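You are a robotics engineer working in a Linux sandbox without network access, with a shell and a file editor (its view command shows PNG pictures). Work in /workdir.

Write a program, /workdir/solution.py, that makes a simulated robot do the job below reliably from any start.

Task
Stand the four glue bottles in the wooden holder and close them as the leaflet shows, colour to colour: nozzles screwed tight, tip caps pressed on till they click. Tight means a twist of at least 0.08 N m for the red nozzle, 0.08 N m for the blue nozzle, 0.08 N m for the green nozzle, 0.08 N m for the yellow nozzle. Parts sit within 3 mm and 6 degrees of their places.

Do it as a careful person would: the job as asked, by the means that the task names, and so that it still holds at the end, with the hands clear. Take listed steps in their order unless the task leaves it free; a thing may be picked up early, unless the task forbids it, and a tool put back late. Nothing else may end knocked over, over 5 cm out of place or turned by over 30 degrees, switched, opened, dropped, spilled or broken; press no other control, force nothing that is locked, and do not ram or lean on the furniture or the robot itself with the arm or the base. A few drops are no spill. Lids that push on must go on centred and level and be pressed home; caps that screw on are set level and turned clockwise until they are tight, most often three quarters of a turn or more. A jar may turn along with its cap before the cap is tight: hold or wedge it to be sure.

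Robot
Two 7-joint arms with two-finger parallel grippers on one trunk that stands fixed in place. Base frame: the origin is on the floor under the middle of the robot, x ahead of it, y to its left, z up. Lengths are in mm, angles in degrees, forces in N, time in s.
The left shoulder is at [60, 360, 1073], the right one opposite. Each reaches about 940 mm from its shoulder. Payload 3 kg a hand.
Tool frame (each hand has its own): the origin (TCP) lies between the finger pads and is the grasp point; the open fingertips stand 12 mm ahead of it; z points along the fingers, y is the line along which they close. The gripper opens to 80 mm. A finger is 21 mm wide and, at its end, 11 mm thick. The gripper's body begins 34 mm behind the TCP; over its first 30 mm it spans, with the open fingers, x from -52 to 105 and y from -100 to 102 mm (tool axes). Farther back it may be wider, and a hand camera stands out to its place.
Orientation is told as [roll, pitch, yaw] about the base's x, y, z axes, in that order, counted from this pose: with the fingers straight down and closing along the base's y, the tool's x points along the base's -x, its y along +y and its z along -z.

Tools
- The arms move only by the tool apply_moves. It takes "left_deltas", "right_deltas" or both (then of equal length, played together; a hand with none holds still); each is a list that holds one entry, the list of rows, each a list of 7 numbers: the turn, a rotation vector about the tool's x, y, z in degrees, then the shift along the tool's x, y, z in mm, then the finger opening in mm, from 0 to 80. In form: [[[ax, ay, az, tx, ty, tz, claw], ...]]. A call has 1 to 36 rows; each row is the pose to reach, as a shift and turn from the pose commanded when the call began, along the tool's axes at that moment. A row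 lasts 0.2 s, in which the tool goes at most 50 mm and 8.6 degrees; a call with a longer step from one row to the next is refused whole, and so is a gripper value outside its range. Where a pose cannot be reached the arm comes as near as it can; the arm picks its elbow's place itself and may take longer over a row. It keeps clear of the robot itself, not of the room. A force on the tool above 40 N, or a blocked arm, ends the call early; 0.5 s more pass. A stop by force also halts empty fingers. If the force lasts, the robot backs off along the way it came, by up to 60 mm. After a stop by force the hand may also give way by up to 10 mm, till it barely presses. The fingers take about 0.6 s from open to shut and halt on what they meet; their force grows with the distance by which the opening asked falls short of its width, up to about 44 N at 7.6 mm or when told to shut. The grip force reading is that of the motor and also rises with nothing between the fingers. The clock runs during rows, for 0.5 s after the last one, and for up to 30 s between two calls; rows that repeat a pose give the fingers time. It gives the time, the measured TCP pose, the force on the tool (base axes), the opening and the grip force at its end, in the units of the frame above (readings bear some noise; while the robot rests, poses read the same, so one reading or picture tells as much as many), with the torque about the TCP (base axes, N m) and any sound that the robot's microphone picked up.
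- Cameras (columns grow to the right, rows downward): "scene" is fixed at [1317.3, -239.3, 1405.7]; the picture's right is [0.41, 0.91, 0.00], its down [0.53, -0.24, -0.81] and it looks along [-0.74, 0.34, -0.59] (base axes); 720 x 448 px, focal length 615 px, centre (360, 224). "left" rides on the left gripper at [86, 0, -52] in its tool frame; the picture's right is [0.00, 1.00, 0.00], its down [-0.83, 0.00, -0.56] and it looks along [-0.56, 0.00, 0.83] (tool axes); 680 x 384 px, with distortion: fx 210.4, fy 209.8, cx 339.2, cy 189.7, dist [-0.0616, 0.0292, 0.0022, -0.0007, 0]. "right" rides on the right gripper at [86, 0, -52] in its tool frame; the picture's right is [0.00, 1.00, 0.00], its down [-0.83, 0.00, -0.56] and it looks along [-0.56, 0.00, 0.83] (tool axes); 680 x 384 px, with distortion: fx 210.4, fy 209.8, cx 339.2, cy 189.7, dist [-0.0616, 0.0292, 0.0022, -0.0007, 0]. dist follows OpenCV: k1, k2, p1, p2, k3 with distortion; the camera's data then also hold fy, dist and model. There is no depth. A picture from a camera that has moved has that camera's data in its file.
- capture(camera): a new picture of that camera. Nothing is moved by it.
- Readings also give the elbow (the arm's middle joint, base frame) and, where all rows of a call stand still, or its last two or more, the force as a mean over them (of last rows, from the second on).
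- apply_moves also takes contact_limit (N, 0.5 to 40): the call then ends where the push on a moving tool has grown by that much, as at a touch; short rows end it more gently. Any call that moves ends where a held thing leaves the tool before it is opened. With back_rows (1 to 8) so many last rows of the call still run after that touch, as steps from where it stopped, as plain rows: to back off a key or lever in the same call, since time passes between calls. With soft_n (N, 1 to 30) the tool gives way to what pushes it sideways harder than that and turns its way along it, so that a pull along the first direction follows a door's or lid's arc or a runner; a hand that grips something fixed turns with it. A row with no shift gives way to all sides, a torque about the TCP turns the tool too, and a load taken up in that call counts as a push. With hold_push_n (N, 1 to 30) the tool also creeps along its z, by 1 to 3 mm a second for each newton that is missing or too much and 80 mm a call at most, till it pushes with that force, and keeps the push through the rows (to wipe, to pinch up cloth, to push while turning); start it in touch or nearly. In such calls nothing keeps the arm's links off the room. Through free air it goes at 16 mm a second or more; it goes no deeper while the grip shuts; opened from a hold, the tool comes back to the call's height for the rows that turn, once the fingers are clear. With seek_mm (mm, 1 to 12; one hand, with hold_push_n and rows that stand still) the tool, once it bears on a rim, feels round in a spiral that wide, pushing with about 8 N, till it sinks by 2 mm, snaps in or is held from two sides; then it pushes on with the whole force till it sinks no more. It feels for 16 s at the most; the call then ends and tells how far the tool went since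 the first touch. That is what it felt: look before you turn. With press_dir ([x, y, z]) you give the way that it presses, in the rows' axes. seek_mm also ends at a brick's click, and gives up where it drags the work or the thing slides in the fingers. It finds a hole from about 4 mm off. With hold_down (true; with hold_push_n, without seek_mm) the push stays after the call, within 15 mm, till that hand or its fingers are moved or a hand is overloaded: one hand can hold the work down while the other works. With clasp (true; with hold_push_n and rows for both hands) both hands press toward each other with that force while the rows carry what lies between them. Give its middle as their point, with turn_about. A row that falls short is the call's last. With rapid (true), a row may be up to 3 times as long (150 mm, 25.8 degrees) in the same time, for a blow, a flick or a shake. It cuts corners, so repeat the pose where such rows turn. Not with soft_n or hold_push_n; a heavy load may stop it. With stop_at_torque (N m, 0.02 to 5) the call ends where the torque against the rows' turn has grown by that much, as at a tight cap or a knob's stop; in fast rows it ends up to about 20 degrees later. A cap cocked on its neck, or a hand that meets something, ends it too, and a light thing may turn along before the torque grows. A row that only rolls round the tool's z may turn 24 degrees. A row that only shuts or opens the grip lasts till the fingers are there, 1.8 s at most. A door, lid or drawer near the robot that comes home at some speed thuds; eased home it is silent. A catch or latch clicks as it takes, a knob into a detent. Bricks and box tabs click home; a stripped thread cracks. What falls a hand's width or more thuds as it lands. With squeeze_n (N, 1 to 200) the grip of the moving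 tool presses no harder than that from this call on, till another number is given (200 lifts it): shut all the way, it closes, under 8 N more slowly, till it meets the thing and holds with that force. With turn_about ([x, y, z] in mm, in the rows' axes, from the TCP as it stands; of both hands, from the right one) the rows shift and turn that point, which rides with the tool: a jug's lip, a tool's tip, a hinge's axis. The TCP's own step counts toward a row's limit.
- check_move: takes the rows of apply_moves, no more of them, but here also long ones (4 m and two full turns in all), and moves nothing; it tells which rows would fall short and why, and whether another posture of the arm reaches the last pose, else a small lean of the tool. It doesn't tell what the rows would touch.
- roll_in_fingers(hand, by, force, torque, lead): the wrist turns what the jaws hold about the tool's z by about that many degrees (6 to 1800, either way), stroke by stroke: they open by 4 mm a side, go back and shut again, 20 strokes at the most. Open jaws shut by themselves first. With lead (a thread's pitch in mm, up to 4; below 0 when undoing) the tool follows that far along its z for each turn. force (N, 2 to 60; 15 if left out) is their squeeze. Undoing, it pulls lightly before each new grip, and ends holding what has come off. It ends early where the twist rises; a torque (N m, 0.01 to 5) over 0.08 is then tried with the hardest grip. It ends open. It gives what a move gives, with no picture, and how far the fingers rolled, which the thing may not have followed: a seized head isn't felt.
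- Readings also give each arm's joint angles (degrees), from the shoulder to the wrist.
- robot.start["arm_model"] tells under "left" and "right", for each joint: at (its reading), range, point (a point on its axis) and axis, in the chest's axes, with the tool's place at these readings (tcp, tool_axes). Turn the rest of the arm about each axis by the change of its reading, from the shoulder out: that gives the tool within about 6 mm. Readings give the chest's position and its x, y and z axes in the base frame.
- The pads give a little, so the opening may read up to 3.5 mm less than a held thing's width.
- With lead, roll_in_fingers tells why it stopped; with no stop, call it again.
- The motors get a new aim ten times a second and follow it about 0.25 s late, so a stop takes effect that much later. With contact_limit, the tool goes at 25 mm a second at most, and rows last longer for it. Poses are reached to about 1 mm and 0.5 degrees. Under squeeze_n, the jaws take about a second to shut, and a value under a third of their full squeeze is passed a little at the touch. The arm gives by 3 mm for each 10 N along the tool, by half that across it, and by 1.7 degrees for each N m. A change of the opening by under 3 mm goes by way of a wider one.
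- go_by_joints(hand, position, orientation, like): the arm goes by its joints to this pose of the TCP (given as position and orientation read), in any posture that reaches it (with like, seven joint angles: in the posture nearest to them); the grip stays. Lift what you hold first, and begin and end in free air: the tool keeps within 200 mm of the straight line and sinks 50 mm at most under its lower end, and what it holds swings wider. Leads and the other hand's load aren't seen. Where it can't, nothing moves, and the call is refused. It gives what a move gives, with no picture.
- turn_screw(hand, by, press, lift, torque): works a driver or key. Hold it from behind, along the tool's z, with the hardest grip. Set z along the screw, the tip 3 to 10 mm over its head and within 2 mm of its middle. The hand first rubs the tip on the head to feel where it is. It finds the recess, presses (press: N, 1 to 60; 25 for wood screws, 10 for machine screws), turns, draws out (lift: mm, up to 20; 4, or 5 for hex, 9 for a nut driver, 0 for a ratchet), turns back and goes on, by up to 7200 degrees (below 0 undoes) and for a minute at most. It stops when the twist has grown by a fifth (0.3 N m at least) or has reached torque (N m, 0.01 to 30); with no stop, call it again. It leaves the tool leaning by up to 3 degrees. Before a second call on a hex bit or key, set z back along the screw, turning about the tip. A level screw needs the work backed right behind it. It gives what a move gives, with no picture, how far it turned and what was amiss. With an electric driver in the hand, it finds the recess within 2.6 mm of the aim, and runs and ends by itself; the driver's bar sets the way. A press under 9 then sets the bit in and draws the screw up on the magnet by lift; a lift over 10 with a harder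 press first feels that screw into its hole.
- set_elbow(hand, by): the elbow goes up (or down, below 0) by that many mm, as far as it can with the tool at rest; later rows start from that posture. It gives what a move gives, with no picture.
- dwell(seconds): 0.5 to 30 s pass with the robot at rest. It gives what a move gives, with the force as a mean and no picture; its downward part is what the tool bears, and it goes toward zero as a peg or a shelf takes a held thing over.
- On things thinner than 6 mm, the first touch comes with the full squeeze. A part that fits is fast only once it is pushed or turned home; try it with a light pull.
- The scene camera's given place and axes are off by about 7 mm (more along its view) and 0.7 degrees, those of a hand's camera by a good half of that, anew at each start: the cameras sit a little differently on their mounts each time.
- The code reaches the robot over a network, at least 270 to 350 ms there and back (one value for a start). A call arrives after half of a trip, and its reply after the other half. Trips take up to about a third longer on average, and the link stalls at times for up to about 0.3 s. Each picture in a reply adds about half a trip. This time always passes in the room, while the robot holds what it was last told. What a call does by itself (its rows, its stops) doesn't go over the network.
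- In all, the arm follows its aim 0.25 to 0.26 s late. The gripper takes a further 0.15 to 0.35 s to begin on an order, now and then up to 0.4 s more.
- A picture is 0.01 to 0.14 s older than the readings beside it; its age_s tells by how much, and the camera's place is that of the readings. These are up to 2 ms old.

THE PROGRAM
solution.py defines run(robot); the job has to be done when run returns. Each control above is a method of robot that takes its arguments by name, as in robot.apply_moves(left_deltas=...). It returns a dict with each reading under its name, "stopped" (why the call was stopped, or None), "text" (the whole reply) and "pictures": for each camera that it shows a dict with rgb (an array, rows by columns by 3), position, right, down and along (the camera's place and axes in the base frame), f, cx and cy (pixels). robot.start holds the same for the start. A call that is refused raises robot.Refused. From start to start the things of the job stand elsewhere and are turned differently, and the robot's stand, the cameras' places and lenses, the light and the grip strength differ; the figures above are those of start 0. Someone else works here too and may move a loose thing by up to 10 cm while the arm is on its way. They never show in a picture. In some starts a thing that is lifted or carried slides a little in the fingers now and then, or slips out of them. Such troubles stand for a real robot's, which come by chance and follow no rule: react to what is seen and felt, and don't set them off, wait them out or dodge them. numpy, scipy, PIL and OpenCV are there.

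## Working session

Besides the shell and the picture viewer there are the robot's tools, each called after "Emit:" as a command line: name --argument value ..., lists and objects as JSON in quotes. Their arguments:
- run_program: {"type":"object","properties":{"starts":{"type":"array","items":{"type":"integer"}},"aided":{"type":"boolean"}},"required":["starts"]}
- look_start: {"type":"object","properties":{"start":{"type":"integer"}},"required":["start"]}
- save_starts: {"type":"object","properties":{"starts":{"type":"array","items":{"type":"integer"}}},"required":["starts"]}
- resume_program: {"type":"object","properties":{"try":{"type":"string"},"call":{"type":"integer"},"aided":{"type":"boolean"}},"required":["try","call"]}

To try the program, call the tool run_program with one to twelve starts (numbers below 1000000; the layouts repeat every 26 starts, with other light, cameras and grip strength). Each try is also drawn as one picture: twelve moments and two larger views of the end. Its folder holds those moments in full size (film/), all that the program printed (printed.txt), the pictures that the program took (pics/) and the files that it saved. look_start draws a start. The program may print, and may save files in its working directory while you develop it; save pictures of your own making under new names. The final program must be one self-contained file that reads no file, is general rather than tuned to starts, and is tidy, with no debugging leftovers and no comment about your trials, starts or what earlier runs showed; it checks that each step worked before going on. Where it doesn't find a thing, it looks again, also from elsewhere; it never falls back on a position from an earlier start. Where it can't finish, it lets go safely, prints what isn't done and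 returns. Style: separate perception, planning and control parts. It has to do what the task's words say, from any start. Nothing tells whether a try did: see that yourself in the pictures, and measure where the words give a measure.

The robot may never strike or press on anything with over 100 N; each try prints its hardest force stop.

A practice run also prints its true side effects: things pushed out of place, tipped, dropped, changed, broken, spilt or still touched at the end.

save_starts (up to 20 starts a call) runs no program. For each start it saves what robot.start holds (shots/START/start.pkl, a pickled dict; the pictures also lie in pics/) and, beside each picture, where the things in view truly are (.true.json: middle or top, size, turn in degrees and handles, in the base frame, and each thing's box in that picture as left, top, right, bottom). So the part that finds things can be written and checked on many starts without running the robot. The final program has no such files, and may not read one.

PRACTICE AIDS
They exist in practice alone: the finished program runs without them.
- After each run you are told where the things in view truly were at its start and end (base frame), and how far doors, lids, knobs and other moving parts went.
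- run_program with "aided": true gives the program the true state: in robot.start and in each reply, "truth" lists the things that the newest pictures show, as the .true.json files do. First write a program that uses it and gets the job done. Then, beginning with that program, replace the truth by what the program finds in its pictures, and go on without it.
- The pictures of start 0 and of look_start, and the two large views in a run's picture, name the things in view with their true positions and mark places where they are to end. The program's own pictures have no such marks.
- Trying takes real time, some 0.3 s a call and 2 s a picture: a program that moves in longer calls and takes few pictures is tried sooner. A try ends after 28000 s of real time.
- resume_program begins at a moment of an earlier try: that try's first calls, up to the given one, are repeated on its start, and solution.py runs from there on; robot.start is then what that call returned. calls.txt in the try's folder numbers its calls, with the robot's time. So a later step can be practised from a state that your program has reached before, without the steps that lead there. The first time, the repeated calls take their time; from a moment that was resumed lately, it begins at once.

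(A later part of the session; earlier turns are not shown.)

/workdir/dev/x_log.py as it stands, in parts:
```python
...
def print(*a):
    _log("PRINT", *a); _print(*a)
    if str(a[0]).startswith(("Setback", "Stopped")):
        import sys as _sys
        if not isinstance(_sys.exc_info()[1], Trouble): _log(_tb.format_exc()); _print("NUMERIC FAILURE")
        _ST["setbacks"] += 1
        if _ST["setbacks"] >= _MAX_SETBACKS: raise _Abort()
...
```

```bash
cd /workdir; cat src/j_agenda.py src/g_room.py; cat dev/x_log.py dev/sum.sh dev/brief.sh
```

```text
# ======================================================================================================================
# Planning: the order of the work
# ======================================================================================================================

MOST_SETBACKS = 8
MOST_SEARCHES = 3
MOST_DETOURS = 3


class Agenda:
    """Keeps to the leaflet's order: all bottles, then all nozzles, then all tip caps.

    In between it has lost parts looked for, and parts moved aside that the full holder would wall in.
    """

    def __init__(self, scene, arms):
        self.scene, self.arms = scene, arms
        self.later_costs, self.detours = {}, []

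    def later_cost(self, part):
        """How hard it will be to grasp a loose part when its turn comes and the holder is full."""
        if (part, part.frame) not in self.later_costs:
            solids = self.scene.holder.solids
            for other in self.scene.parts.values():
                if other.stage > part.stage:
                    solids += other.solids
                elif other is not part:
                    solids += [solid.at(self.scene.home(other)) for solid in other.shape.solids]
            self.later_costs[part, part.frame] = Planner(self.scene, part, solids).carrying(self.arms).cost
        return self.later_costs[part, part.frame]

    def easier_now(self, part):
        return Planner(self.scene, part).carrying(self.arms).cost < self.later_cost(part) - 1.0

    def can_move(self, part, *without):
        return Planner(self.scene, part, self.scene.solids(part, *without)).next_move(self.arms, False) is not None

    def can_drag(self, part, *without):
        return ((part.fallen or part.shape is not BOTTLE) and self.detours.count(part) < MOST_DETOURS
                and Planner(self.scene, part, self.scene.solids(part, *without)).dragging(self.arms) is not None)

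    def can_move_aside(self, part):
        """Loose parts may be moved aside, and bottles that have no nozzle yet."""
        built_in = part.placed and (part.shape is not BOTTLE or self.scene.parts[NOZZLE, part.colour].placed)
        return (not built_in and self.detours.count(part) < MOST_DETOURS
                and Planner(self.scene, part).next_move(self.arms, True) is not None)

    def make_room(self, part):
        """For a part that cannot be moved as it lies: to drag it clear, or to move aside what hems it in; or None."""
        if self.can_drag(part):
            return "drag", part
        others = [other for other in self.scene.parts.values() if other is not part and other.frame
                  and np.linalg.norm(other.frame.p - part.frame.p) < 300 and self.can_move_aside(other)]
        others.sort(key=lambda other: np.linalg.norm(other.frame.p - part.frame(part.shape.middle)))
        for possible in (self.can_move, self.can_drag):
            if others and possible(part, *others):
                return next(("move_aside", other) for count, other in enumerate(others, 1)
                            if possible(part, *others[:count]))
        return None

    def next_step(self):
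        """What to do next and with which part; None if there is nothing more to try."""
        scene = self.scene
        undone = [part for part in scene.parts.values()
                  if not part.done and part.setbacks < MOST_SETBACKS and part.vain_searches < MOST_SEARCHES]
        due = [part for part in undone if scene.base(part) is None or scene.base(part).done]
        if not due:
            return None
        for part in undone:
            if part.frame is None and part.vain_searches < MOST_SEARCHES - 1:
                return "seek", part
        stage = min(part.stage for part in due)
        walled_in = [part for part in undone if part.shape is not BOTTLE and part.frame and not part.placed
                     and self.later_cost(part) > AWKWARD]

        def urgency(part):
            distances = [np.linalg.norm(part.frame.p - other.frame.p) for other in walled_in if part.frame]
            return part.setbacks - 3 * (part.fallen or part.placed), min(distances, default=0.0)

        queue = sorted((part for part in due if part.stage == stage), key=urgency)
        for part in queue:
            if part.frame and not part.placed and not self.can_move(part):
                detour = self.make_room(part)
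                if detour is None:
                    continue
            else:
                detour = next((("move_aside", other) for other in walled_in if other.stage > stage and not part.fallen
                               and self.detours.count(other) < 2 and self.easier_now(other)), None)
            if detour:
                self.detours.append(detour[1])
            return detour or ("assemble", part)
        return "assemble", queue[0]


# ======================================================================================================================
# Perception: whatever else stands on the table
# ======================================================================================================================

BOARD_HEIGHT = 400.0


def textured_points(views):
    """Points in space, from features that two pictures show alike."""
    sift, found = cv2.SIFT_create(1500, contrastThreshold=0.02), []
    for view in views:
        grey = cv2.cvtColor(view.rgb, cv2.COLOR_RGB2GRAY)
        keys, descriptors = sift.detectAndCompute(grey, view.open_mask)
        if len(keys) > 1:
            found.append((view.camera.p, view.rays([key.pt for key in keys]), descriptors))
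    points = [np.zeros((0, 3))]
    for (eye, rays, descriptors), (other_eye, other_rays, other_descriptors) in itertools.combinations(found, 2):
        pairs = np.array([(best.queryIdx, best.trainIdx) for best, second
                          in cv2.BFMatcher().knnMatch(descriptors, other_descriptors, k=2)
                          if best.distance < 0.8 * second.distance], int).reshape(-1, 2)
        a, b = rays[pairs[:, 0]], other_rays[pairs[:, 1]]
        across = np.cross(a, b)
        sine = np.linalg.norm(across, axis=1) + 1e-9
        reach, other_reach = ((np.cross(other_eye - eye, ray) * across).sum(1) / sine ** 2 for ray in (b, a))
        gap = np.abs(across @ (other_eye - eye)) / sine
        good = (sine > 0.15) & (np.minimum(reach, other_reach) > 60) & (gap < 0.003 * (reach + other_reach))
        points.append((eye + reach[:, None] * a)[good])
    return np.vstack(points)


def standing_boards(points, table):
    """Solids under the flat, upright or leaning things that many of the points lie on, such as the leaflet."""
    chance, boards = np.random.default_rng(0), []
    points = points[(points[:, 2] > table + 20) & (points[:, 2] < table + BOARD_HEIGHT)]
    while len(points) >= 40:
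        corners = points[chance.integers(len(points), size=(600, 3))]
        normals = unit(np.cross(corners[:, 1] - corners[:, 0], corners[:, 2] - corners[:, 0]))
        near = np.abs(normals @ points.T - (normals * corners[:, 0]).sum(1)[:, None]) < 4.0
        near = near[(near.sum(1) * (np.abs(normals[:, 2]) < 0.8) * normals.any(1)).argmax()]
        if near.sum() < 40:
            break
        middle = points[near].mean(0)
        normal = np.linalg.svd(points[near] - middle, full_matrices=False)[2][2]
        along = unit(np.cross(normal, UP))
        slope = np.cross(along, normal)
        ends = np.percentile((points[near] - middle) @ along, (1, 99)) + (-120.0, 120.0)
        levels = (table, table + BOARD_HEIGHT)
        board = Solid.around([middle + end * along + (level - middle[2]) / slope[2] * slope + side * normal
                              for end in ends for level in levels for side in (-3.0, 3.0)]).down_to(table)
        if np.ptp(np.percentile(points[near] @ along, (10, 90))) > 1.5 * BOTTLE.size[0]:
            boards.append(board)
            near |= board.distance(points) < 15
        points = points[~near]
    return boards


def low_heaps(points, table):
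    """Solids round the clusters of points that lie a little over the table."""
    points = points[(points[:, 2] > table + 7) & (points[:, 2] < table + 40)]
    count, labels = connected_components(cdist(points, points) < 30)
    heaps = []
    for cluster in (points[labels == label] for label in range(count)):
        if len(cluster) >= 4 and np.ptp(cluster, axis=0).max() > 15:
            top = (cluster[:, None] + circle(14.0, 8)).reshape(-1, 3) * (1, 1, 0) + (np.median(cluster[:, 2]) + 3) * UP
            heaps.append(Solid.around(np.vstack([top, top * (1, 1, 0) + table * UP])))
    return heaps


# ======================================================================================================================
# Perception: what is known of the whole scene
# ======================================================================================================================

CLEARLY_SEEN = 0.55
SURELY_SEEN = 0.75


class Scene:
    """The holder, the twelve parts and the things that only have to be kept clear of."""

    def __init__(self, holder, views):
        self.holder, self.table = holder, holder.table
        self.parts = {(shape, colour): Part(shape, colour) for shape in SHAPES for colour in holder.order}
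        self.boards, self.heaps = [], []
        for part in self.parts.values():
            self.find(part, views, holder.frame.p, 480.0)
        self.standing_room = [part.frame.p for part in self.parts.values() if part.frame]
        points = textured_points(views)
        self.unexplained = points[np.linalg.norm(points - holder.frame.p, axis=1) < 700]
        self.map_surroundings()

    def map_surroundings(self):
        """Makes boards and heaps of the points in space that belong to none of the known things."""
        for solid in self.solids():
            self.unexplained = self.unexplained[solid.distance(self.unexplained) > 12]
        points = self.unexplained
        self.boards = standing_boards(points, self.table)
        for board in self.boards:
            points = points[board.distance(points) > 15]
        self.heaps = low_heaps(points, self.table)

    def solids(self, *without):
        """The holder and the parts whose places are known."""
        parts = [part for part in self.parts.values() if part not in without]
        return self.holder.solids + [solid for part in parts for solid in part.solids]

    @property
    def known_table(self):
        """A solid over the part of the table that things have been seen to stand on."""
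        places = [*self.standing_room, *self.holder.solids[1].corners, *(heap.corners.mean(0) for heap in self.heaps)]
        return Solid.around([(x, y, self.table + z) for x, y, _ in places for z in (-BOARD_HEIGHT, BOARD_HEIGHT)])

    def on_table(self, seat):
        return seat.p[2] < self.table + 1

    def base(self, part):
        """The part that this one goes on; None for a bottle."""
        return None if part.shape is BOTTLE else self.parts[SHAPES[part.stage - 1], part.colour]

    def seat(self, part, heights):
        """The part's frame at one of the heights RIM, SET or HOME over what it goes on."""
        under = self.base(part).frame if self.base(part) else self.holder.pocket(part.colour)
        return Frame.upright(*under((0.0, 0.0, heights[part.shape])), under.yaw)

    def home(self, part):
        """The part's frame when the job is done."""
        height = sum(HOME[shape] for shape in SHAPES[:part.stage + 1])
        return self.holder.pocket(part.colour).shifted(height * UP)

    def refit(self, part, frame, views, shift, rise=0.0, lean=0.0):
        """Fits the part to the views; shift and rise (mm) and lean (degrees) are how far it may be from the frame."""
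        spread = (shift, shift, rise, lean, lean, 2 * shift * (part.shape is BOTTLE or frame.lean > 5))
        pivot = Frame.upright(*frame(part.shape.middle))
        return fit_model(part, frame, views, spread, self.solids(part), (6.0, 4.0, 2.5, 1.5), pivot)

    def masks(self, part, views):
        """For each view, the pixels that do not show some other known thing of the part's colour."""
        painted = [other.frame(other.shape.middles[other.shape.paint]) for other in self.parts.values()
                   if other is not part and other.colour == part.colour and other.frame]
        return {view: view.without(view.open_mask, [self.holder.mark(part.colour), *painted]) for view in views}

    def best_pose(self, part, views, near, radius, fallen=False):
        """Searches the views for the part round a place. Gives how clearly it shows, and its frame or None.

        It is taken to stand on the table; if it may have fallen, also to lie there or to have landed on the holder.
        """
        anyhow = [resting(part.shape, turn(*how), self.table + height)
                  for how in (("x", 0), *FALLEN[part.shape]) for height in (0.0, HOLDER_SIZE[2])]
        best, masks = (CLEARLY_SEEN, None), self.masks(part, views)
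        for rests, play in [(anyhow[:1], 0.0)] + fallen * [(anyhow, 6.0)]:
            for frame, score in search(part, rests, masks, self.solids(part) + self.boards, near, radius):
                if score > 0.2 and best[0] < SURELY_SEEN:
                    either_way = play and part.shape is not BOTTLE
                    for guess in (frame, frame @ part.shape.end_for_end) if either_way else (frame,):
                        fit = self.refit(part, guess, views, 4.0, play, 2 * play)
                        best = max(best, (fit.agreement + 0.25 * score - 0.01 * play, fit.frame), key=FIRST)
        return best

    def find(self, part, views, near, radius, fallen=False):
        """Notes where the part is, if the views show it clearly round this place."""
        _, frame = self.best_pose(part, views, near, radius, fallen)
        part.frame = frame or part.frame
        return frame is not None

    def find_on_seat(self, part, views):
        """Whether a part whose place is not known sits where it belongs."""
        if self.base(part) is None or self.base(part).done:
            part.frame = self.seat(part, SET)
            part.placed = self.is_seated(part, views) and (part.shape is CAP or self.looks_like(part, views) > 0.2)
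            part.frame = part.frame if part.placed else None
        return part.placed

    def is_seated(self, part, views):
        """Measures a part on its seat, and tells whether it is there."""
        outlined = self.measure_stack(part, views)
        return self.covers_spout(part, views) if part.shape is CAP else outlined

    def covers_spout(self, cap, views):
        """Whether the nozzle's white spout is hidden under the cap's colour."""
        nozzle = self.base(cap)
        spout = nozzle.frame(np.outer(np.linspace(20.0, 30.0, 11), UP))
        shown = [(view, spout[view.shows(spout, self.solids(cap, nozzle))]) for view in views]
        colour = np.concatenate([sample(view.colour[cap.colour], view.project(points)) for view, points in shown])
        return len(colour) > 3 and colour.mean() > 0.5

    def looks_like(self, part, views):
        return likeness(part, part.frame.p[None], part.frame.R[None], self.masks(part, views), self.solids(part))[0]

    def confirm(self, part, view):
        """Whether the part is about where it was. If it has not moved, the old and the new measure count alike."""
        fit = self.refit(part, part.frame, [view], 4.0)
        if fit.agreement > 0.45:
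            change = (part.frame.inverse @ fit.frame).change
            part.frame = part.frame @ Frame.step(change / 2) if np.linalg.norm(change[:3]) < 2.5 else fit.frame
        return fit.agreement > 0.45

    def measure_seat(self, part, view):
        """Where the part is to be set, measured afresh in the view; None if what it goes on does not show there."""
        if self.base(part):
            return self.seat(part, SET) if self.measure_stack(self.base(part), [view]) else None
        parts = [solid for other in self.parts.values() for solid in other.solids]
        fit = fit_model(self.holder, self.holder.frame, [view], (0.7, 0.7, 0, 0, 0, 0.2), parts, (2.5, 1.5))
        return Holder(fit.frame, self.holder.order).pocket(part.colour) if fit.agreement > 0.3 else None

    def measure_stack(self, part, views):
        """Measures a part on its seat together with those under it. Tells whether it is there.

        A nozzle that has been screwed tight is there if its bottle is, even where a held cap hides it.
        """
        base, fixed = self.base(part), False
        if base:
            proud = self.proud(part)
            fixed = self.measure_stack(base, views) and part.shape is NOZZLE and part.done
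            part.frame = self.seat(part, HOME).shifted(proud * UP)
        fit = self.refit(part, part.frame, views, 0.5 if base else 1.2, 3.0 if base else 0.0)
        if fit.agreement > 0.4:
            part.frame = fit.frame
        return fit.agreement > 0.4 or fixed

    def proud(self, part):
        """How far the part stands over its home."""
        return float(part.frame.p[2] - self.seat(part, HOME).p[2])

    def follow_moved(self, views, measured):
        """Looks for the loose parts, besides the one just measured, that the views show to be gone."""
        for part in self.parts.values():
            if part.frame and not part.placed and part is not measured:
                points, solids = part.frame(part.shape.template[0][:70]), self.solids(part)
                showing = [view for view in views if np.linalg.norm(part.frame.p - view.camera.p) < 330
                           and view.shows(points, solids).mean() > 0.7]
                faded = showing and self.looks_like(part, showing) < 0.1
                if (faded or len(showing) > 1) and self.refit(part, part.frame, showing, 1.0).agreement < 0.4:
                    found = self.find(part, views, part.frame.p, 160.0, fallen=len(views) > 1)
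                    if faded and not found:
                        part.forget()

    def check_stacks(self, views):
        """Forgets the places of a bottle and the parts on it if the views show that it has left its pocket."""
        for colour in self.holder.order:
            stack = [self.parts[shape, colour] for shape in SHAPES if self.parts[shape, colour].placed]
            fit = self.refit(stack[0], stack[0].frame, views, 1.2) if stack else None
            if fit and fit.sought > 150 and fit.agreement < 0.3:
                for part in stack:
                    part.forget()

    def in_hand(self, part, held, view):
        """The part's frame in the tool's, measured in the view; None if it does not show between the fingers.

        One picture tells little of the distance, so the part is first taken to have only slid downward, if at all.
        """
        pivot, large = Frame.upright(*view.tool.p, HandPose.nearest(view.tool).yaw), part.shape is BOTTLE
        slid = [(0, 0, -drop, 0, 0, 0) for drop in (0, 5, 10)], (0, 0.5, 3, 0.3 * large, 3 * large, 0.5 * large)
        swung = [(ahead, 0, -drop, 0, pitch, 0) for ahead in (0, -7, 7) for drop in (0, 7, -5, 14)
                 for pitch in (0, -15, 15, -30, 30)], (3, 0.5, 3, 0.3, 5, 0.5)
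        for (changes, spread), least in ((slid, 0.44 if large else 0.35), (swung, 0.55)):
            best = (least, None)
            for change in changes:
                guess = pivot @ Frame.step(change) @ pivot.inverse @ view.tool @ held
                fit = fit_model(part, guess, [view], spread, (), (6.0, 4.0, 2.5, 1.5), pivot)
                best = max(best, (fit.agreement - 0.01 * abs(change[2]), fit.frame), key=FIRST)
                if best[0] > 0.65:
                    break
            if best[1]:
                return view.tool.inverse @ best[1]
        return None


import pickle as _pk, time as _tm, traceback as _tb, json as _js
np.set_printoptions(precision=1, suppress=True, linewidth=200)
_ST = {"w": None, "n": 0, "pics": [], "setbacks": 0, "t": 0}
_MAX_SETBACKS = 12
def _f(x):
    if isinstance(x, Frame): return f"F{x.p}y{x.yaw:.0f}l{x.lean:.1f}"
    if isinstance(x, HandPose): return f"H{x.p}y{x.yaw:.0f}t{x.tilt:.1f}"
    if isinstance(x, Fit): return f"fit {_f(x.frame)} a{x.agreement:.2f} n{sum(t.sought for t in x.traces)}"
    if isinstance(x, Grasp): return f"G{_f(x.pose)}w{x.width:.0f}"
    if isinstance(x, Arm): return x.hand
    if isinstance(x, Move): return f"M {x.cost:.1f} {_f(x.arm)} {_f(x.grasp)} seat {_f(x.seats[0]) if x.seats else None}"
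    if isinstance(x, View): return "view"
    if isinstance(x, Drag): return "drag"
    if isinstance(x, float): return f"{x:.2f}" if abs(x) < 1.3 else f"{x:.1f}"
    if isinstance(x, (tuple, list)): return "(" + ",".join(map(_f, x[:4])) + ")"
    return str(x)
def _log(*a):
    with open("log.txt", "a") as f: f.write(f"#{_ST['n']} " + " ".join(map(str, a)) + "\n")
def _true(part):
    for t in _ST.get("truth") or []:
        if t["name"].replace("-labelled glue", "") == str(part):
            return f"TRUE {t['centre'][0]:.0f} {t['centre'][1]:.0f} {t['foot_top_z'][0]:.0f} y{t['yaw']:.0f} t{t['tilt']}"
    return ""
def _wrap(cls, name, post=None, pre=False):
    fn = getattr(cls, name, None)
    if fn is None: return
    def w(self, *a, **k):
        if pre: _log(">", name, *[_f(x) for x in a if not isinstance(x, list)], f"t={_ST['t']}")
        t = _tm.process_time()
        r = fn(self, *a, **k)
        if not pre: _log("  ", name, *[_f(x) for x in a if not isinstance(x, (View, list))], "->", _f(r), post(self, a, r) if post else "", f"[{_tm.process_time()-t:.1f}s]" if _tm.process_time()-t > 1 else "")
        return r
    setattr(cls, name, w)
_arm = lambda s, a, r: f"| {s.tool.p} F{s.read('force')} op{s.opening} gf{s.read('grip_force')} {s.reply.get('heard') or ''} {(s.reply['stopped'] or '')[:110 if 'roll' in s.reply['text'] else 17]}"
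for _n in ("lower", "jaws", "roll", "settle"): _wrap(Arm, _n, _arm)
for _n in ("assemble", "seek", "recover", "put_down", "lower_to_table", "screw_tight", "press_from_above", "set_on", "grip", "move_aside", "inspect", "drag"): _wrap(Worker, _n, pre=True)
for _n in ("refit", "find", "best_pose", "find_on_seat", "is_seated"): _wrap(Scene, _n, lambda s, a, r: _true(a[0]))
_wrap(Scene, "measure_seat")
_wrap(Scene, "in_hand", lambda s, a, r: (f"world {_f(a[2].tool @ r)} " if r else "") + _true(a[0]))
_wrap(Planner, "dragging", lambda s, a, r: f"{r.arm.hand} {_f(r.pose)} {r.shift}" if r else "")
_take = Worker.take
def _take2(self, part, aside):
    try: return _take(self, part, aside)
    finally: _log("   took", part, _f(self.move) if self.move else None)
Worker.take = _take2
_look = Arm.look
def _look2(self):
    v = _look(self)
    w = _ST["w"]
    _ST["pics"].append(dict(n=_ST["n"], hand=self.hand, tool=(v.tool.p, v.tool.R), opening=v.opening, error=self.mount.error.change, given=(self.mount.given.p, self.mount.given.R),
        holder=(w.scene.holder.frame.p, w.scene.holder.frame.yaw, w.scene.holder.order) if w.scene else None,
        parts={str(p): (p.frame.p, p.frame.R, p.placed) for p in w.scene.parts.values() if p.frame} if w.scene else None,
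        load=(str(w.load.part), w.load.held.p, w.load.held.R) if w.load else None, truth=_ST.get("truth")))
    _pk.dump(_ST["pics"], open("looks.pkl", "wb"))
    _log("   look", self.hand, v.tool.p, "q", self.read("joint angles").round())
    return v
Arm.look = _look2
_init = Worker.__init__
def _init2(self, robot):
    _init(self, robot); _ST["w"] = self
Worker.__init__ = _init2
class _Spy:
    def __init__(s, r): s._r = r; s.start = r.start; s.Refused = r.Refused
    def __getattr__(s, n):
        fn = getattr(s._r, n)
        def w(**k):
            try: r = fn(**k)
            except s.Refused as e:
                _log("   !! REFUSED", n, str(k)[:200], e); raise
            _ST["n"] += 1; _ST["t"] = r.get("time_s", _ST["t"])
            if n == "capture": _ST["truth"] = r.get("truth")
            elif n == "roll_in_fingers": _log("   roll text:", {x: r[x] for x in r if not x.startswith(("left", "right", "chest", "text", "pictures", "truth"))})
            elif r.get("stopped") and ("contact_limit" not in k or "changed by as much" not in r["stopped"]) or r.get("heard"): _log("   !!", n, "t", r["time_s"], r.get("heard"), r["stopped"])
            return r
        return w
_run = run
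_print = print
class _Abort(BaseException): pass
def print(*a):
    _log("PRINT", *a); _print(*a)
    if str(a[0]).startswith(("Setback", "Stopped")):
        import sys as _sys
        if not isinstance(_sys.exc_info()[1], Trouble): _log(_tb.format_exc()); _print("NUMERIC FAILURE")
        _ST["setbacks"] += 1
        if _ST["setbacks"] >= _MAX_SETBACKS: raise _Abort()
def run(robot):
    try: _run(_Spy(robot))
    except _Abort: _print("aborted")
    except Exception:
        _log(_tb.format_exc()); _print(_tb.format_exc()[-600:])
#!/bin/bash
for d in /workdir/runs/$1_start*; do f=$d/log.txt; echo "${d##*start} snaps $(grep -c '!!.* snap' $f) rolls $(grep 'roll text' $f | grep -o "rolled[a-z_]*': [0-9]*" | cut -d' ' -f2 | tr '\n' ' ')refused $(grep -c REFUSED $f) pressabove $(grep -c '> press_from' $f) finds $(grep -c ' find ' $f) aside $(grep -c '> move_aside' $f) seeks $(grep -c '> seek' $f) thud $(grep -c thud $f) crack $(grep -c crack $f) other $(grep '!!' $f | grep -v 'snap\|REFUSED\|twist\|thud' | wc -l)"; done
#!/bin/bash
/workdir/dev/show.sh "$1" ${2:-27} ${3:-99999} ${4:-170} | grep -v "1.00 -> fit\|refit\| find \|> recover\|> set_on\|-> (0.55,None).*t90 *$"
```

```bash
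cd /workdir; cat dev/p13.py; cat dev/load.py; cat /tmp/sl.py; cat src/e_shapes.py | sed -n 1,151p
```

```text
from load import *
class FakeRobot:
    def __init__(s,n): s.start=start(n)
def fake_scene(s):
    h=max(filter(None,map(spot_holder,start_views(s))),key=lambda f:f[1].agreement)[0]
    H=Holder(Frame.upright(*h.frame.p[:2]+(2,2),740,round(h.frame.yaw/45)*45),h.order)
    S=Scene.__new__(Scene); S.holder=H; S.table=740.; T=truth(s)
    S.parts={(p.shape,p.colour):p for p in parts_of(T)}
    for sh in SHAPES:
        for c in H.order: S.parts.setdefault((sh,c),Part(sh,c))
    S.boards=[Solid.around(H.frame([(u,250+z*.6+w,z) for u in (-330,700) for z in (0,400) for w in (0,6)])).down_to(740)]
    S.heaps=[Solid.box((240,-170,0),(300,210,18)).at(H.frame)]
    S.standing_room=[p.frame.p for p in S.parts.values() if p.frame]
    return S
class FakeWorker:
    def __init__(w,s): w.scene=fake_scene(s); w.arms=[Arm(FakeRobot(s),h) for h in HANDS]; w.o=[]
    def tag(w,pl,r):
        c,a,g=r; j=a.chain.solve(g.pose); gap=min(pl.room.clearance(g.pose.frame(hand_points(g.opening))),pl.room.clearance(a.chain.wrist(j)[0],WRIST_RADIUS),pl.room.clearance(a.chain.wrist(j)[1])); e=a.chain.spare(j)
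        return f"{a.hand[0]}{'W' if g.width>50 else ''}{g.pose.tilt or ''}"+(f'g{gap:.0f}' if gap<7 else '')+(f'e{e:.0f}' if e<12 else '')
    def recover(w): pass
    def seek(w,p): w.o.append(f'SEEK[{p}]'); raise Trouble('x')
    def move_aside(w,p):
        pl=Planner(w.scene,p); m=pl.next_move(w.arms,True)
        if m is None: w.o.append('NOASIDE'); return
        tag=w.tag(pl,(m.cost,m.arm,m.grasp))
        p.frame=pl.placing(m.arm.chain,m.grasp.pose.frame.inverse@p.frame,m.grasp.opening,m.seats,m.grasp.pose.yaw)[1]
        w.o.append(f'ASIDE[{p} {tag} {w.scene.holder.frame.inverse(p.frame.p)[:2].round()}]')
    def assemble(w,p):
        S=w.scene
        if p.frame:
            pl=Planner(S,p); m=pl.carrying(w.arms,[S.seat(p,SET)])
            if not m.arm and p.setbacks<1: w.o.append(f'LATER[{p}]'); raise Trouble('x')
            w.o.append(w.tag(pl,(m.cost,m.arm,m.grasp)) if m.arm else f'NONE[{p}]')
        p.frame=S.seat(p,HOME); p.placed=p.done=True
        if p.shape is NOZZLE and not Planner(S,p).from_above(w.arms,p.frame((0,0,14.5)),44): w.o.append('NOSCREW')
def one(s):
    w=FakeWorker(s); t=time.time(); sol.print=lambda *a:None; work_through(w,Agenda(w.scene,w.arms))
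    return ' '.join([str(s),*w.o,'%.0fs'%(time.time()-t)])
if __name__=='__main__':
    from multiprocessing import Pool
    with Pool(2) as P:
        for r in P.imap(one,list(map(int,sys.argv[1:]))): print(r,flush=True)
import sys,glob,json,pickle,types,os,time,re
import numpy as np, cv2
sys.path.insert(0,'/workdir/dev')
from mont import mont
np.set_printoptions(precision=2,suppress=True,linewidth=200)
os.system('cat /workdir/src/*.py > /tmp/sol.py')
sys.path.insert(0,'/tmp')
from sol import *
import sol
HAND_CAMERA = Frame(np.array([86.4, 0.0, -52.2]), turn("y", -34.2) @ turn("z", 90.0))
def pic(path):
    j=json.load(open(path[:-4]+'.json')); j['rgb']=cv2.imread(path)[...,::-1].copy(); return j
def pic_tool(p):
    axes=np.array([p["right"],p["down"],p["along"]],float).T
    return Frame(np.array(p['position'],float),Rotation.from_matrix(axes).as_matrix())@HAND_CAMERA.inverse
def truth(s):
    T={}
    for c in ['scene','left','right']:
        for t in json.load(open(f'/workdir/shots/{s%26}/pics/000_{c}.true.json'))['things']: T[t['name']]=t
    return T
def start(s): return pickle.load(open(f'/workdir/shots/{s%26}/start.pkl','rb'))
def start_views(s):
    d=start(s)['pictures']
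    return [View(d[c],Mount(d[c],pic_tool(d[c])),pic_tool(d[c]),80) for c in HANDS]
def run_views(d,mounts=None,opening=80):
    V=[]; mounts=mounts or {}
    D=[np.array(m.split(),float) for m in re.findall(r'cam \[([^\]]*)\]',open(f'/workdir/runs/{d}/printed.txt').read())]
    for f in sorted(glob.glob(f'/workdir/runs/{d}/pics/*.png')):
        c=f[:-4].split('_')[-1]
        if c=='scene': continue
        p=pic(f); tool=pic_tool(p)
        if c not in mounts: mounts[c]=Mount(p,tool)
        name=os.path.basename(f)[:-4]
        if D and not name.startswith('000'): tool=tool@Frame.step(-D.pop(0))
        v=View(p,mounts[c],tool,opening); v.name=name; v.hand=c; V.append(v)
    return V,mounts
def calibrated(d):
    V,M=run_views(d)
    fn=f'/tmp/cal_{d}.pkl'
    if os.path.exists(fn):
        hp,hy,order,E=pickle.load(open(fn,'rb'))
        for c in E: M[c].error=Frame.step(E[c])
        return V,M,Holder(Frame.upright(*hp,hy),order)
    holder=calibrate(V)
    pickle.dump((holder.frame.p,holder.frame.yaw,holder.order,{c:M[c].error.change for c in M}),open(fn,'wb'))
    return V,M,holder
def parts_of(T):
    P=[]
    for n,t in T.items():
        for k,S in (('labelled',BOTTLE),('nozzle',NOZZLE),('tip cap',CAP)):
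            if k in n: P.append(Part(S,n.replace('-',' ').split()[0],Frame.upright(*t['centre'][:2],t['foot_top_z'][0],t['yaw'])))
    return P
def crop(view,part,frame=None,size=60,out=300,trace=None,gain=1.3):
    frame=frame or part.frame
    uv=view.project(frame(part.shape.seams)); c=(uv.min(0)+uv.max(0))/2; size=max(np.ptp(uv,axis=0).max()*1.25,20)
    s=out/size; A=np.array([[s,0,out/2-s*c[0]],[0,s,out/2-s*c[1]]])
    im=cv2.warpAffine(np.clip(view.rgb[...,::-1]*gain,0,255).astype(np.uint8),A,(out,out),flags=cv2.INTER_CUBIC)
    e=part.edges(frame.inverse(view.camera.p))
    for p in view.project(frame(e.points))*s+A[:,2]: cv2.circle(im,tuple(int(x*8) for x in p),8,(255,0,255),-1,cv2.LINE_AA,3)
    if trace is not None:
        for p in trace.found*s+A[:,2]: cv2.circle(im,tuple(int(x*8) for x in p),6,(255,255,0),-1,cv2.LINE_AA,3)
    return im
import glob,re,numpy as np,collections
D=collections.defaultdict(list)
for f in sorted(glob.glob('/workdir/runs/0[234][0-9]_start*/log.txt')):
    run=f.split('/')[3]
    if run[:3] not in ('025','027','032','034','036','037','040'): continue
    L=open(f).read().split('\n'); first=False; ev=[]
    for l in L:
        m=re.search(r' took (\w+) (bottle|nozzle|tip cap) M \S+ \w+ GH\S*.*t(-?[\d.]+)w(\d+)',l)
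        if m: first=True; cur=m.groups()
        m=re.search(r'in_hand \w+ (bottle|nozzle|tip cap) F\[([^\]]*)\]\S+ -> F\[([^\]]*)\]',l)
        if m and first:
            first=False; d=np.linalg.norm(np.array(m.group(3).split(),float))-np.linalg.norm(np.array(m.group(2).split(),float))
            D[m.group(1)].append(d)
            if abs(d)>2.5: ev.append(f"{m.group(1)} w{cur[3]} {d:.1f}")
        if 'PRINT Setback' in l and ('slid' in l or 'left the tool' in l or 'properly' in l): ev.append(('NECK ' if 'slid' in l else 'OUT ' if 'left the' in l else 'ODD ')+cur[1]+' w'+cur[3]+' t'+cur[2])
    gf=[float(x) for x in re.findall(r'jaws 0.00 .* gf([\d.]+)',open(f).read())]
    if ev: print(run,'gf',max(gf),ev)
for k,v in D.items(): print(k,len(v),np.histogram(v,[-20,-4,-2,-1,0,1,2,3,4,6,8,12,30])[0])


# ======================================================================================================================
# Perception: the shapes of the parts
# ======================================================================================================================

class Shape:
    """A part as a mesh of rings round its z axis, from the foot up, with some faces painted in its colour."""

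    def __init__(self, kind, levels, spacing, painted, pieces):
        self.kind = kind
        coarse = np.array([np.c_[outline, np.full(len(outline), z)] for z, outline in levels])
        self.size = np.ptp(coarse, axis=(0, 1))
        self.solids = [Solid.around(coarse[list(piece), ::2].reshape(-1, 3)) for piece in pieces]
        rings = [coarse[0] * (1e-3, 1e-3, 1), coarse[0]]
        for low, high in zip(coarse, coarse[1:]):
            rings += list(np.linspace(low, high, int(np.linalg.norm(high - low, axis=1).mean() / spacing) + 2)[1:])
        rings = np.array(rings + [coarse[-1] * (1e-3, 1e-3, 1)])
        beside = np.roll(rings, -1, axis=1)
        across = np.cross(beside[1:] - rings[:-1], rings[1:] - beside[:-1]).reshape(-1, 3)
        self.middles = (rings[:-1] + rings[1:] + beside[:-1] + beside[1:]).reshape(-1, 3) / 4
        self.normals, self.areas = unit(across), np.linalg.norm(across, axis=1) / 2
        self.paint = painted(self.middles)
        self.middle = self.middles[self.paint].mean(0)
        self.end_for_end = Frame(2 * self.middle[2] * UP, turn("x", 180))
        faces = np.arange(len(self.areas)).reshape(-1, rings.shape[1])
        starts = np.vstack([rings[1:-1].reshape(-1, 3), beside[:-1].reshape(-1, 3)])
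        ends = np.vstack([beside[1:-1].reshape(-1, 3), beside[1:].reshape(-1, 3)])
        self.seams, self.seam_ways = (starts + ends) / 2, unit(ends - starts)
        self.seam_faces = (np.r_[faces[:-1].ravel(), faces.ravel()],
                           np.r_[faces[1:].ravel(), np.roll(faces, -1, axis=1).ravel()])

    def edges(self, eye, colour):
        """The outline and the borders of the paint, as seen from the eye."""
        facing = (unit(eye - self.middles) * self.normals).sum(1)
        first, second = self.seam_faces
        outline = (facing[first] > 0) != (facing[second] > 0)
        border = (np.minimum(facing[first], facing[second]) > 0.2) & (self.paint[first] != self.paint[second])
        inner = np.where(np.where(outline, facing[first] > 0, self.paint[first]), first, second)
        outward = np.where(outline[:, None], self.normals[first] + self.normals[second],
                           self.seams - self.middles[inner])
        edges = Edges(self.seams, self.seam_ways, unit(outward), self.paint[inner, None] * np.array(CHANNELS[colour]))
        edges = edges[outline | border]
        for solid in self.solids:
            edges = edges[~solid.hides(edges.points, eye, -0.5)]
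        return edges

    @cached_property
    def template(self):
        """Points, normals and kinds: 0 on the paint, 1 on the bare surface, 2 just off the paint's outline."""
        chance = np.random.default_rng(0)
        chosen = [chance.choice(np.nonzero(group)[0], count, p=self.areas[group] / self.areas[group].sum())
                  for group, count in ((self.paint, 70), (~self.paint, 30)) if group.any()]
        faces = np.concatenate(chosen)
        ways = unit(chance.normal(size=(70, 3)))
        paint = self.middles[self.paint]
        halo = paint[(ways @ paint.T).argmax(1)] + 4.0 * ways
        return (np.vstack([self.middles[faces], halo]), np.vstack([self.normals[faces], ways]),
                np.r_[~self.paint[faces], np.full(len(halo), 2)])


def round_shape(kind, profile, painted_up_to, pieces):
    levels = [(z, circle(radius, 32)[:, :2]) for z, radius in profile]
    return Shape(kind, levels, 3.0, lambda points: points[:, 2] <= painted_up_to, pieces)


def bottle_shape():
    half, power = np.array([28.5, 14.8]), 4.45
    label, panel, band = (20.0, 10.0, 62.1), (16.6, 15.0, 30.7), (29.0, 66.2, 77.8)
    xs = np.r_[half[0] * np.cos(np.radians([0, 2, 8, 17, 28, 40, 52])) ** (2 / power), label[0], panel[0], 11.5, 5.5]
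    quarter = np.c_[xs, half[1] * np.maximum(1 - (xs / half[0]) ** power, 0) ** (1 / power)]
    side = np.vstack([quarter, (0.0, half[1]), quarter[:0:-1] * (-1, 1)])
    body = np.vstack([side, -side])
    neck = unit(body / half)
    levels = [(0.0, body * (1 - 4.0 / half)), (1.2, body * (1 - 1.2 / half))]
    levels += [(z, body) for z in (4.0, label[1], *panel[1:], label[2], *band[1:], 81.0)]
    levels += [(81.0 + 9.3 * np.sin(angle), np.cos(angle) * body + (1 - np.cos(angle)) * 12.4 * neck)
               for angle in np.radians([30, 60, 90])]
    levels += [(94.6, 12.4 * neck), (94.7, 10.2 * neck), (106.0, 10.2 * neck)]

    def painted(points):
        x, z = np.abs(points[:, 0]), points[:, 2]
        within = [(x < reach) & (z > low) & (z < high) for reach, low, high in (label, panel, band)]
        return within[0] & ~within[1] | within[2]

    return Shape("bottle", levels, 7.0, painted, [(0, 2, 9, 11, 12), (14, 15)])


BOTTLE = bottle_shape()
NOZZLE = round_shape("nozzle", [(0.0, 14.35), (14.45, 14.3), (14.46, 5.2), (22.0, 5.05), (34.0, 1.7)], 14.46,
                     [(0, 1), (2, 3, 4)])
CAP = round_shape("tip cap", [(0.0, 8.25), (14.0, 8.05), (22.4, 6.6), (24.7, 3.9)], 25.0, [(0, 1, 2, 3)])
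SHAPES = (BOTTLE, NOZZLE, CAP)

# How each shape can lie when it has fallen over, as turns from upright.
FALLEN = {BOTTLE: (("x", 90), ("y", 90), ("x", 65), ("x", 110)), NOZZLE: (("y", 90), ("y", 123)),
          CAP: (("y", 90), ("y", 180))}
# Heights of a part's foot over the foot of what it goes on: at the first touch of a miss, set on, and home.
RIM = {BOTTLE: 30.0, NOZZLE: 106.0, CAP: 34.0}
SET = {BOTTLE: 0.0, NOZZLE: 102.0, CAP: 16.0}
HOME = {BOTTLE: 0.0, NOZZLE: 96.0, CAP: 15.0}
THREAD_LEAD = 3.0
NECK_WIDTH = 22.0


def resting(shape, axes, level):
    """The frame of the shape with these axes that just touches the level."""
    return Frame((level - (shape.seams @ axes.T)[:, 2].min()) * UP, axes)


@dataclass(eq=False)
class Part:
    """One of the things to put together: where it is, if that is known, and how the work on it has gone."""
    shape: Shape
    colour: str
    frame: Frame = None
    last_place: np.ndarray = None
    placed: bool = False
    done: bool = False
    setbacks: int = 0
    vain_searches: int = 0
    failed_grasps: list = field(default_factory=list)

    def __str__(self):
        return f"{self.colour} {self.shape.kind}"

    def edges(self, eye):
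        return self.shape.edges(eye, self.colour)

    @property
    def solids(self):
        return [solid.at(self.frame) for solid in self.shape.solids] if self.frame else []

    @property
    def stage(self):
        """The number of parts under it in a finished bottle."""
        return SHAPES.index(self.shape)

    @property
    def fallen(self):
        return self.frame is not None and self.frame.lean > 12

    @property
    def on_edge(self):
        """Whether it is a bottle that lies on a narrow side."""
        return self.shape is BOTTLE and abs(self.frame.R[2, 0]) > 0.7

    def forget(self, place=None):
        """Notes that the part is no longer where it was; it was last at this place, if one is given."""
        self.last_place = self.frame.p if place is None else place
        self.frame, self.placed, self.done = None, False, False
```

```bash
cd /workdir; ls shots | tr '\n' ' '; python3 - <<'E'
import json,glob,collections
c=collections.defaultdict(list)
for f in glob.glob('shots/*/pics/*scene*.true.json')+glob.glob('shots/*/*scene*.true.json'):
    d=json.load(open(f))
    d=d if isinstance(d,list) else d.get('things',d)
    for t in d: c[t['name']].append(t.get('foot_top_z'))
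for k,v in c.items(): print(k,len(v),min(x[0] for x in v if x),max(x[1] for x in v if x))
E
```

```text
0 1 10 1001 1002 1003 1004 1005 1006 1007 1008 1009 1010 1011 1012 1013 1014 1015 1016 1017 1018 1019 11 12 13 14 15 16 17 18 19 2 20 21 22 23 24 25 3 4 5 6 7 72 8 9 red-labelled glue bottle 46 740.0 846.0
blue-labelled glue bottle 46 740.0 846.0
green-labelled glue bottle 46 740.0 846.0
yellow-labelled glue bottle 46 740.0 846.0
red nozzle 46 740.0 774.0
red tip cap 46 740.0 765.0
blue nozzle 46 740.0 774.0
blue tip cap 46 740.0 765.0
green nozzle 46 740.0 774.0
green tip cap 46 740.0 765.0
yellow nozzle 46 740.0 774.0
yellow tip cap 46 740.0 765.0
glue bottle leaflet 43 740.0 1005.0
white pouch bundle 26 740.0 756.0
yellow pouch bundle 18 740.0 756.0
pink pouch bundle 20 740.0 756.0
```

```bash
cd /workdir; sed -i "s/'025',//; s/L=open(f).read().split('\\\\n'); first=False; ev=\[\]/L=open(f).read().split('\\\\n'); first=False; ev=[]; cur=('?',)*4/" /tmp/sl.py; python3 /tmp/sl.py; cat runs/040_start105/calls.txt | sed -n 30,75p | cut -c1-170
```

```text
027_start44 gf 32.4 ['OUT bottle w30 t15.0', 'bottle w57 4.6']
027_start49 gf 26.4 ['bottle w30 7.0']
027_start50 gf 44.6 ['bottle w30 3.5', 'nozzle w29 4.0']
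027_start53 gf 37.2 ['bottle w30 2.7', 'bottle w30 8.9', 'OUT tip cap w16 t0.0']
027_start54 gf 29.4 ['bottle w30 5.6', 'nozzle w29 2.9']
027_start55 gf 21.6 ['ODD bottle w30 t0.0']
027_start56 gf 28.5 ['ODD bottle w30 t0.0', 'bottle w30 3.5']
027_start57 gf 28.3 ['ODD bottle w30 t15.0']
032_start61 gf 20.4 ['tip cap w16 -2.6']
034_start68 gf 35.5 ['bottle w30 3.2', 'bottle w30 4.9', 'bottle w30 2.7']
034_start71 gf 34.0 ['bottle w30 5.8', 'OUT bottle w30 t0.0', 'bottle w30 4.2']
034_start74 gf 40.0 ['NECK bottle w30 t0.0']
036_start83 gf 41.0 ['bottle w30 4.2', 'bottle w30 4.5', 'nozzle w29 5.2']
036_start86 gf 45.6 ['nozzle w29 2.7', 'OUT tip cap w16 t0.0']
037_start88 gf 38.9 ['OUT bottle w30 t-7.5']
037_start94 gf 38.0 ['OUT bottle w30 t30.0']
037_start96 gf 32.4 ['bottle w30 6.6']
040_start101 gf 22.3 ['NECK bottle w30 t0.0']
040_start102 gf 41.5 ['OUT tip cap w16 t-7.5']
040_start104 gf 32.5 ['NECK bottle w57 t0.0', 'NECK bottle w30 t0.0', 'bottle w57 3.3']
040_start105 gf 23.3 ['OUT bottle w30 t0.0', 'OUT tip cap w16 t0.0']
bottle 240 [  0   0   6 113 102   3   2   4   7   2   1   0]
nozzle 236 [  0   0  21 169  38   2   4   0   2   0   0   0]
tip cap 241 [  0   2  18 173  48   0   0   0   0   0   0   0]
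30 53.4 s go_by_joints
31 53.7 s capture
32 88.8 s go_by_joints
33 92.7 s go_by_joints
34 94.3 s apply_moves
35 94.7 s capture
36 96.5 s apply_moves
37 99.9 s apply_moves
38 102.1 s apply_moves
39 103.5 s apply_moves
40 105.7 s apply_moves
41 107.9 s go_by_joints
42 110.5 s apply_moves
43 110.9 s capture
44 112.5 s apply_moves
45 118.7 s apply_moves
46 119.9 s apply_moves
47 121.8 s apply_moves
48 122.2 s capture
49 125.6 s apply_moves
50 127.4 s go_by_joints
51 129.1 s apply_moves
52 129.4 s capture
53 131.2 s apply_moves
54 134.7 s apply_moves
55 136.7 s apply_moves
56 138.1 s apply_moves
57 140.8 s apply_moves
58 142.3 s apply_moves
59 143.9 s apply_moves
60 145.8 s apply_moves
61 148.7 s go_by_joints
62 150.3 s apply_moves
63 150.6 s capture
64 151.9 s apply_moves
65 157.0 s go_by_joints
66 158.4 s apply_moves
67 158.8 s capture
68 160.4 s apply_moves
69 163.5 s go_by_joints
70 163.8 s capture
71 169.2 s go_by_joints
72 170.6 s apply_moves
73 171.0 s capture
74 175.6 s apply_moves
75 178.6 s go_by_joints
```

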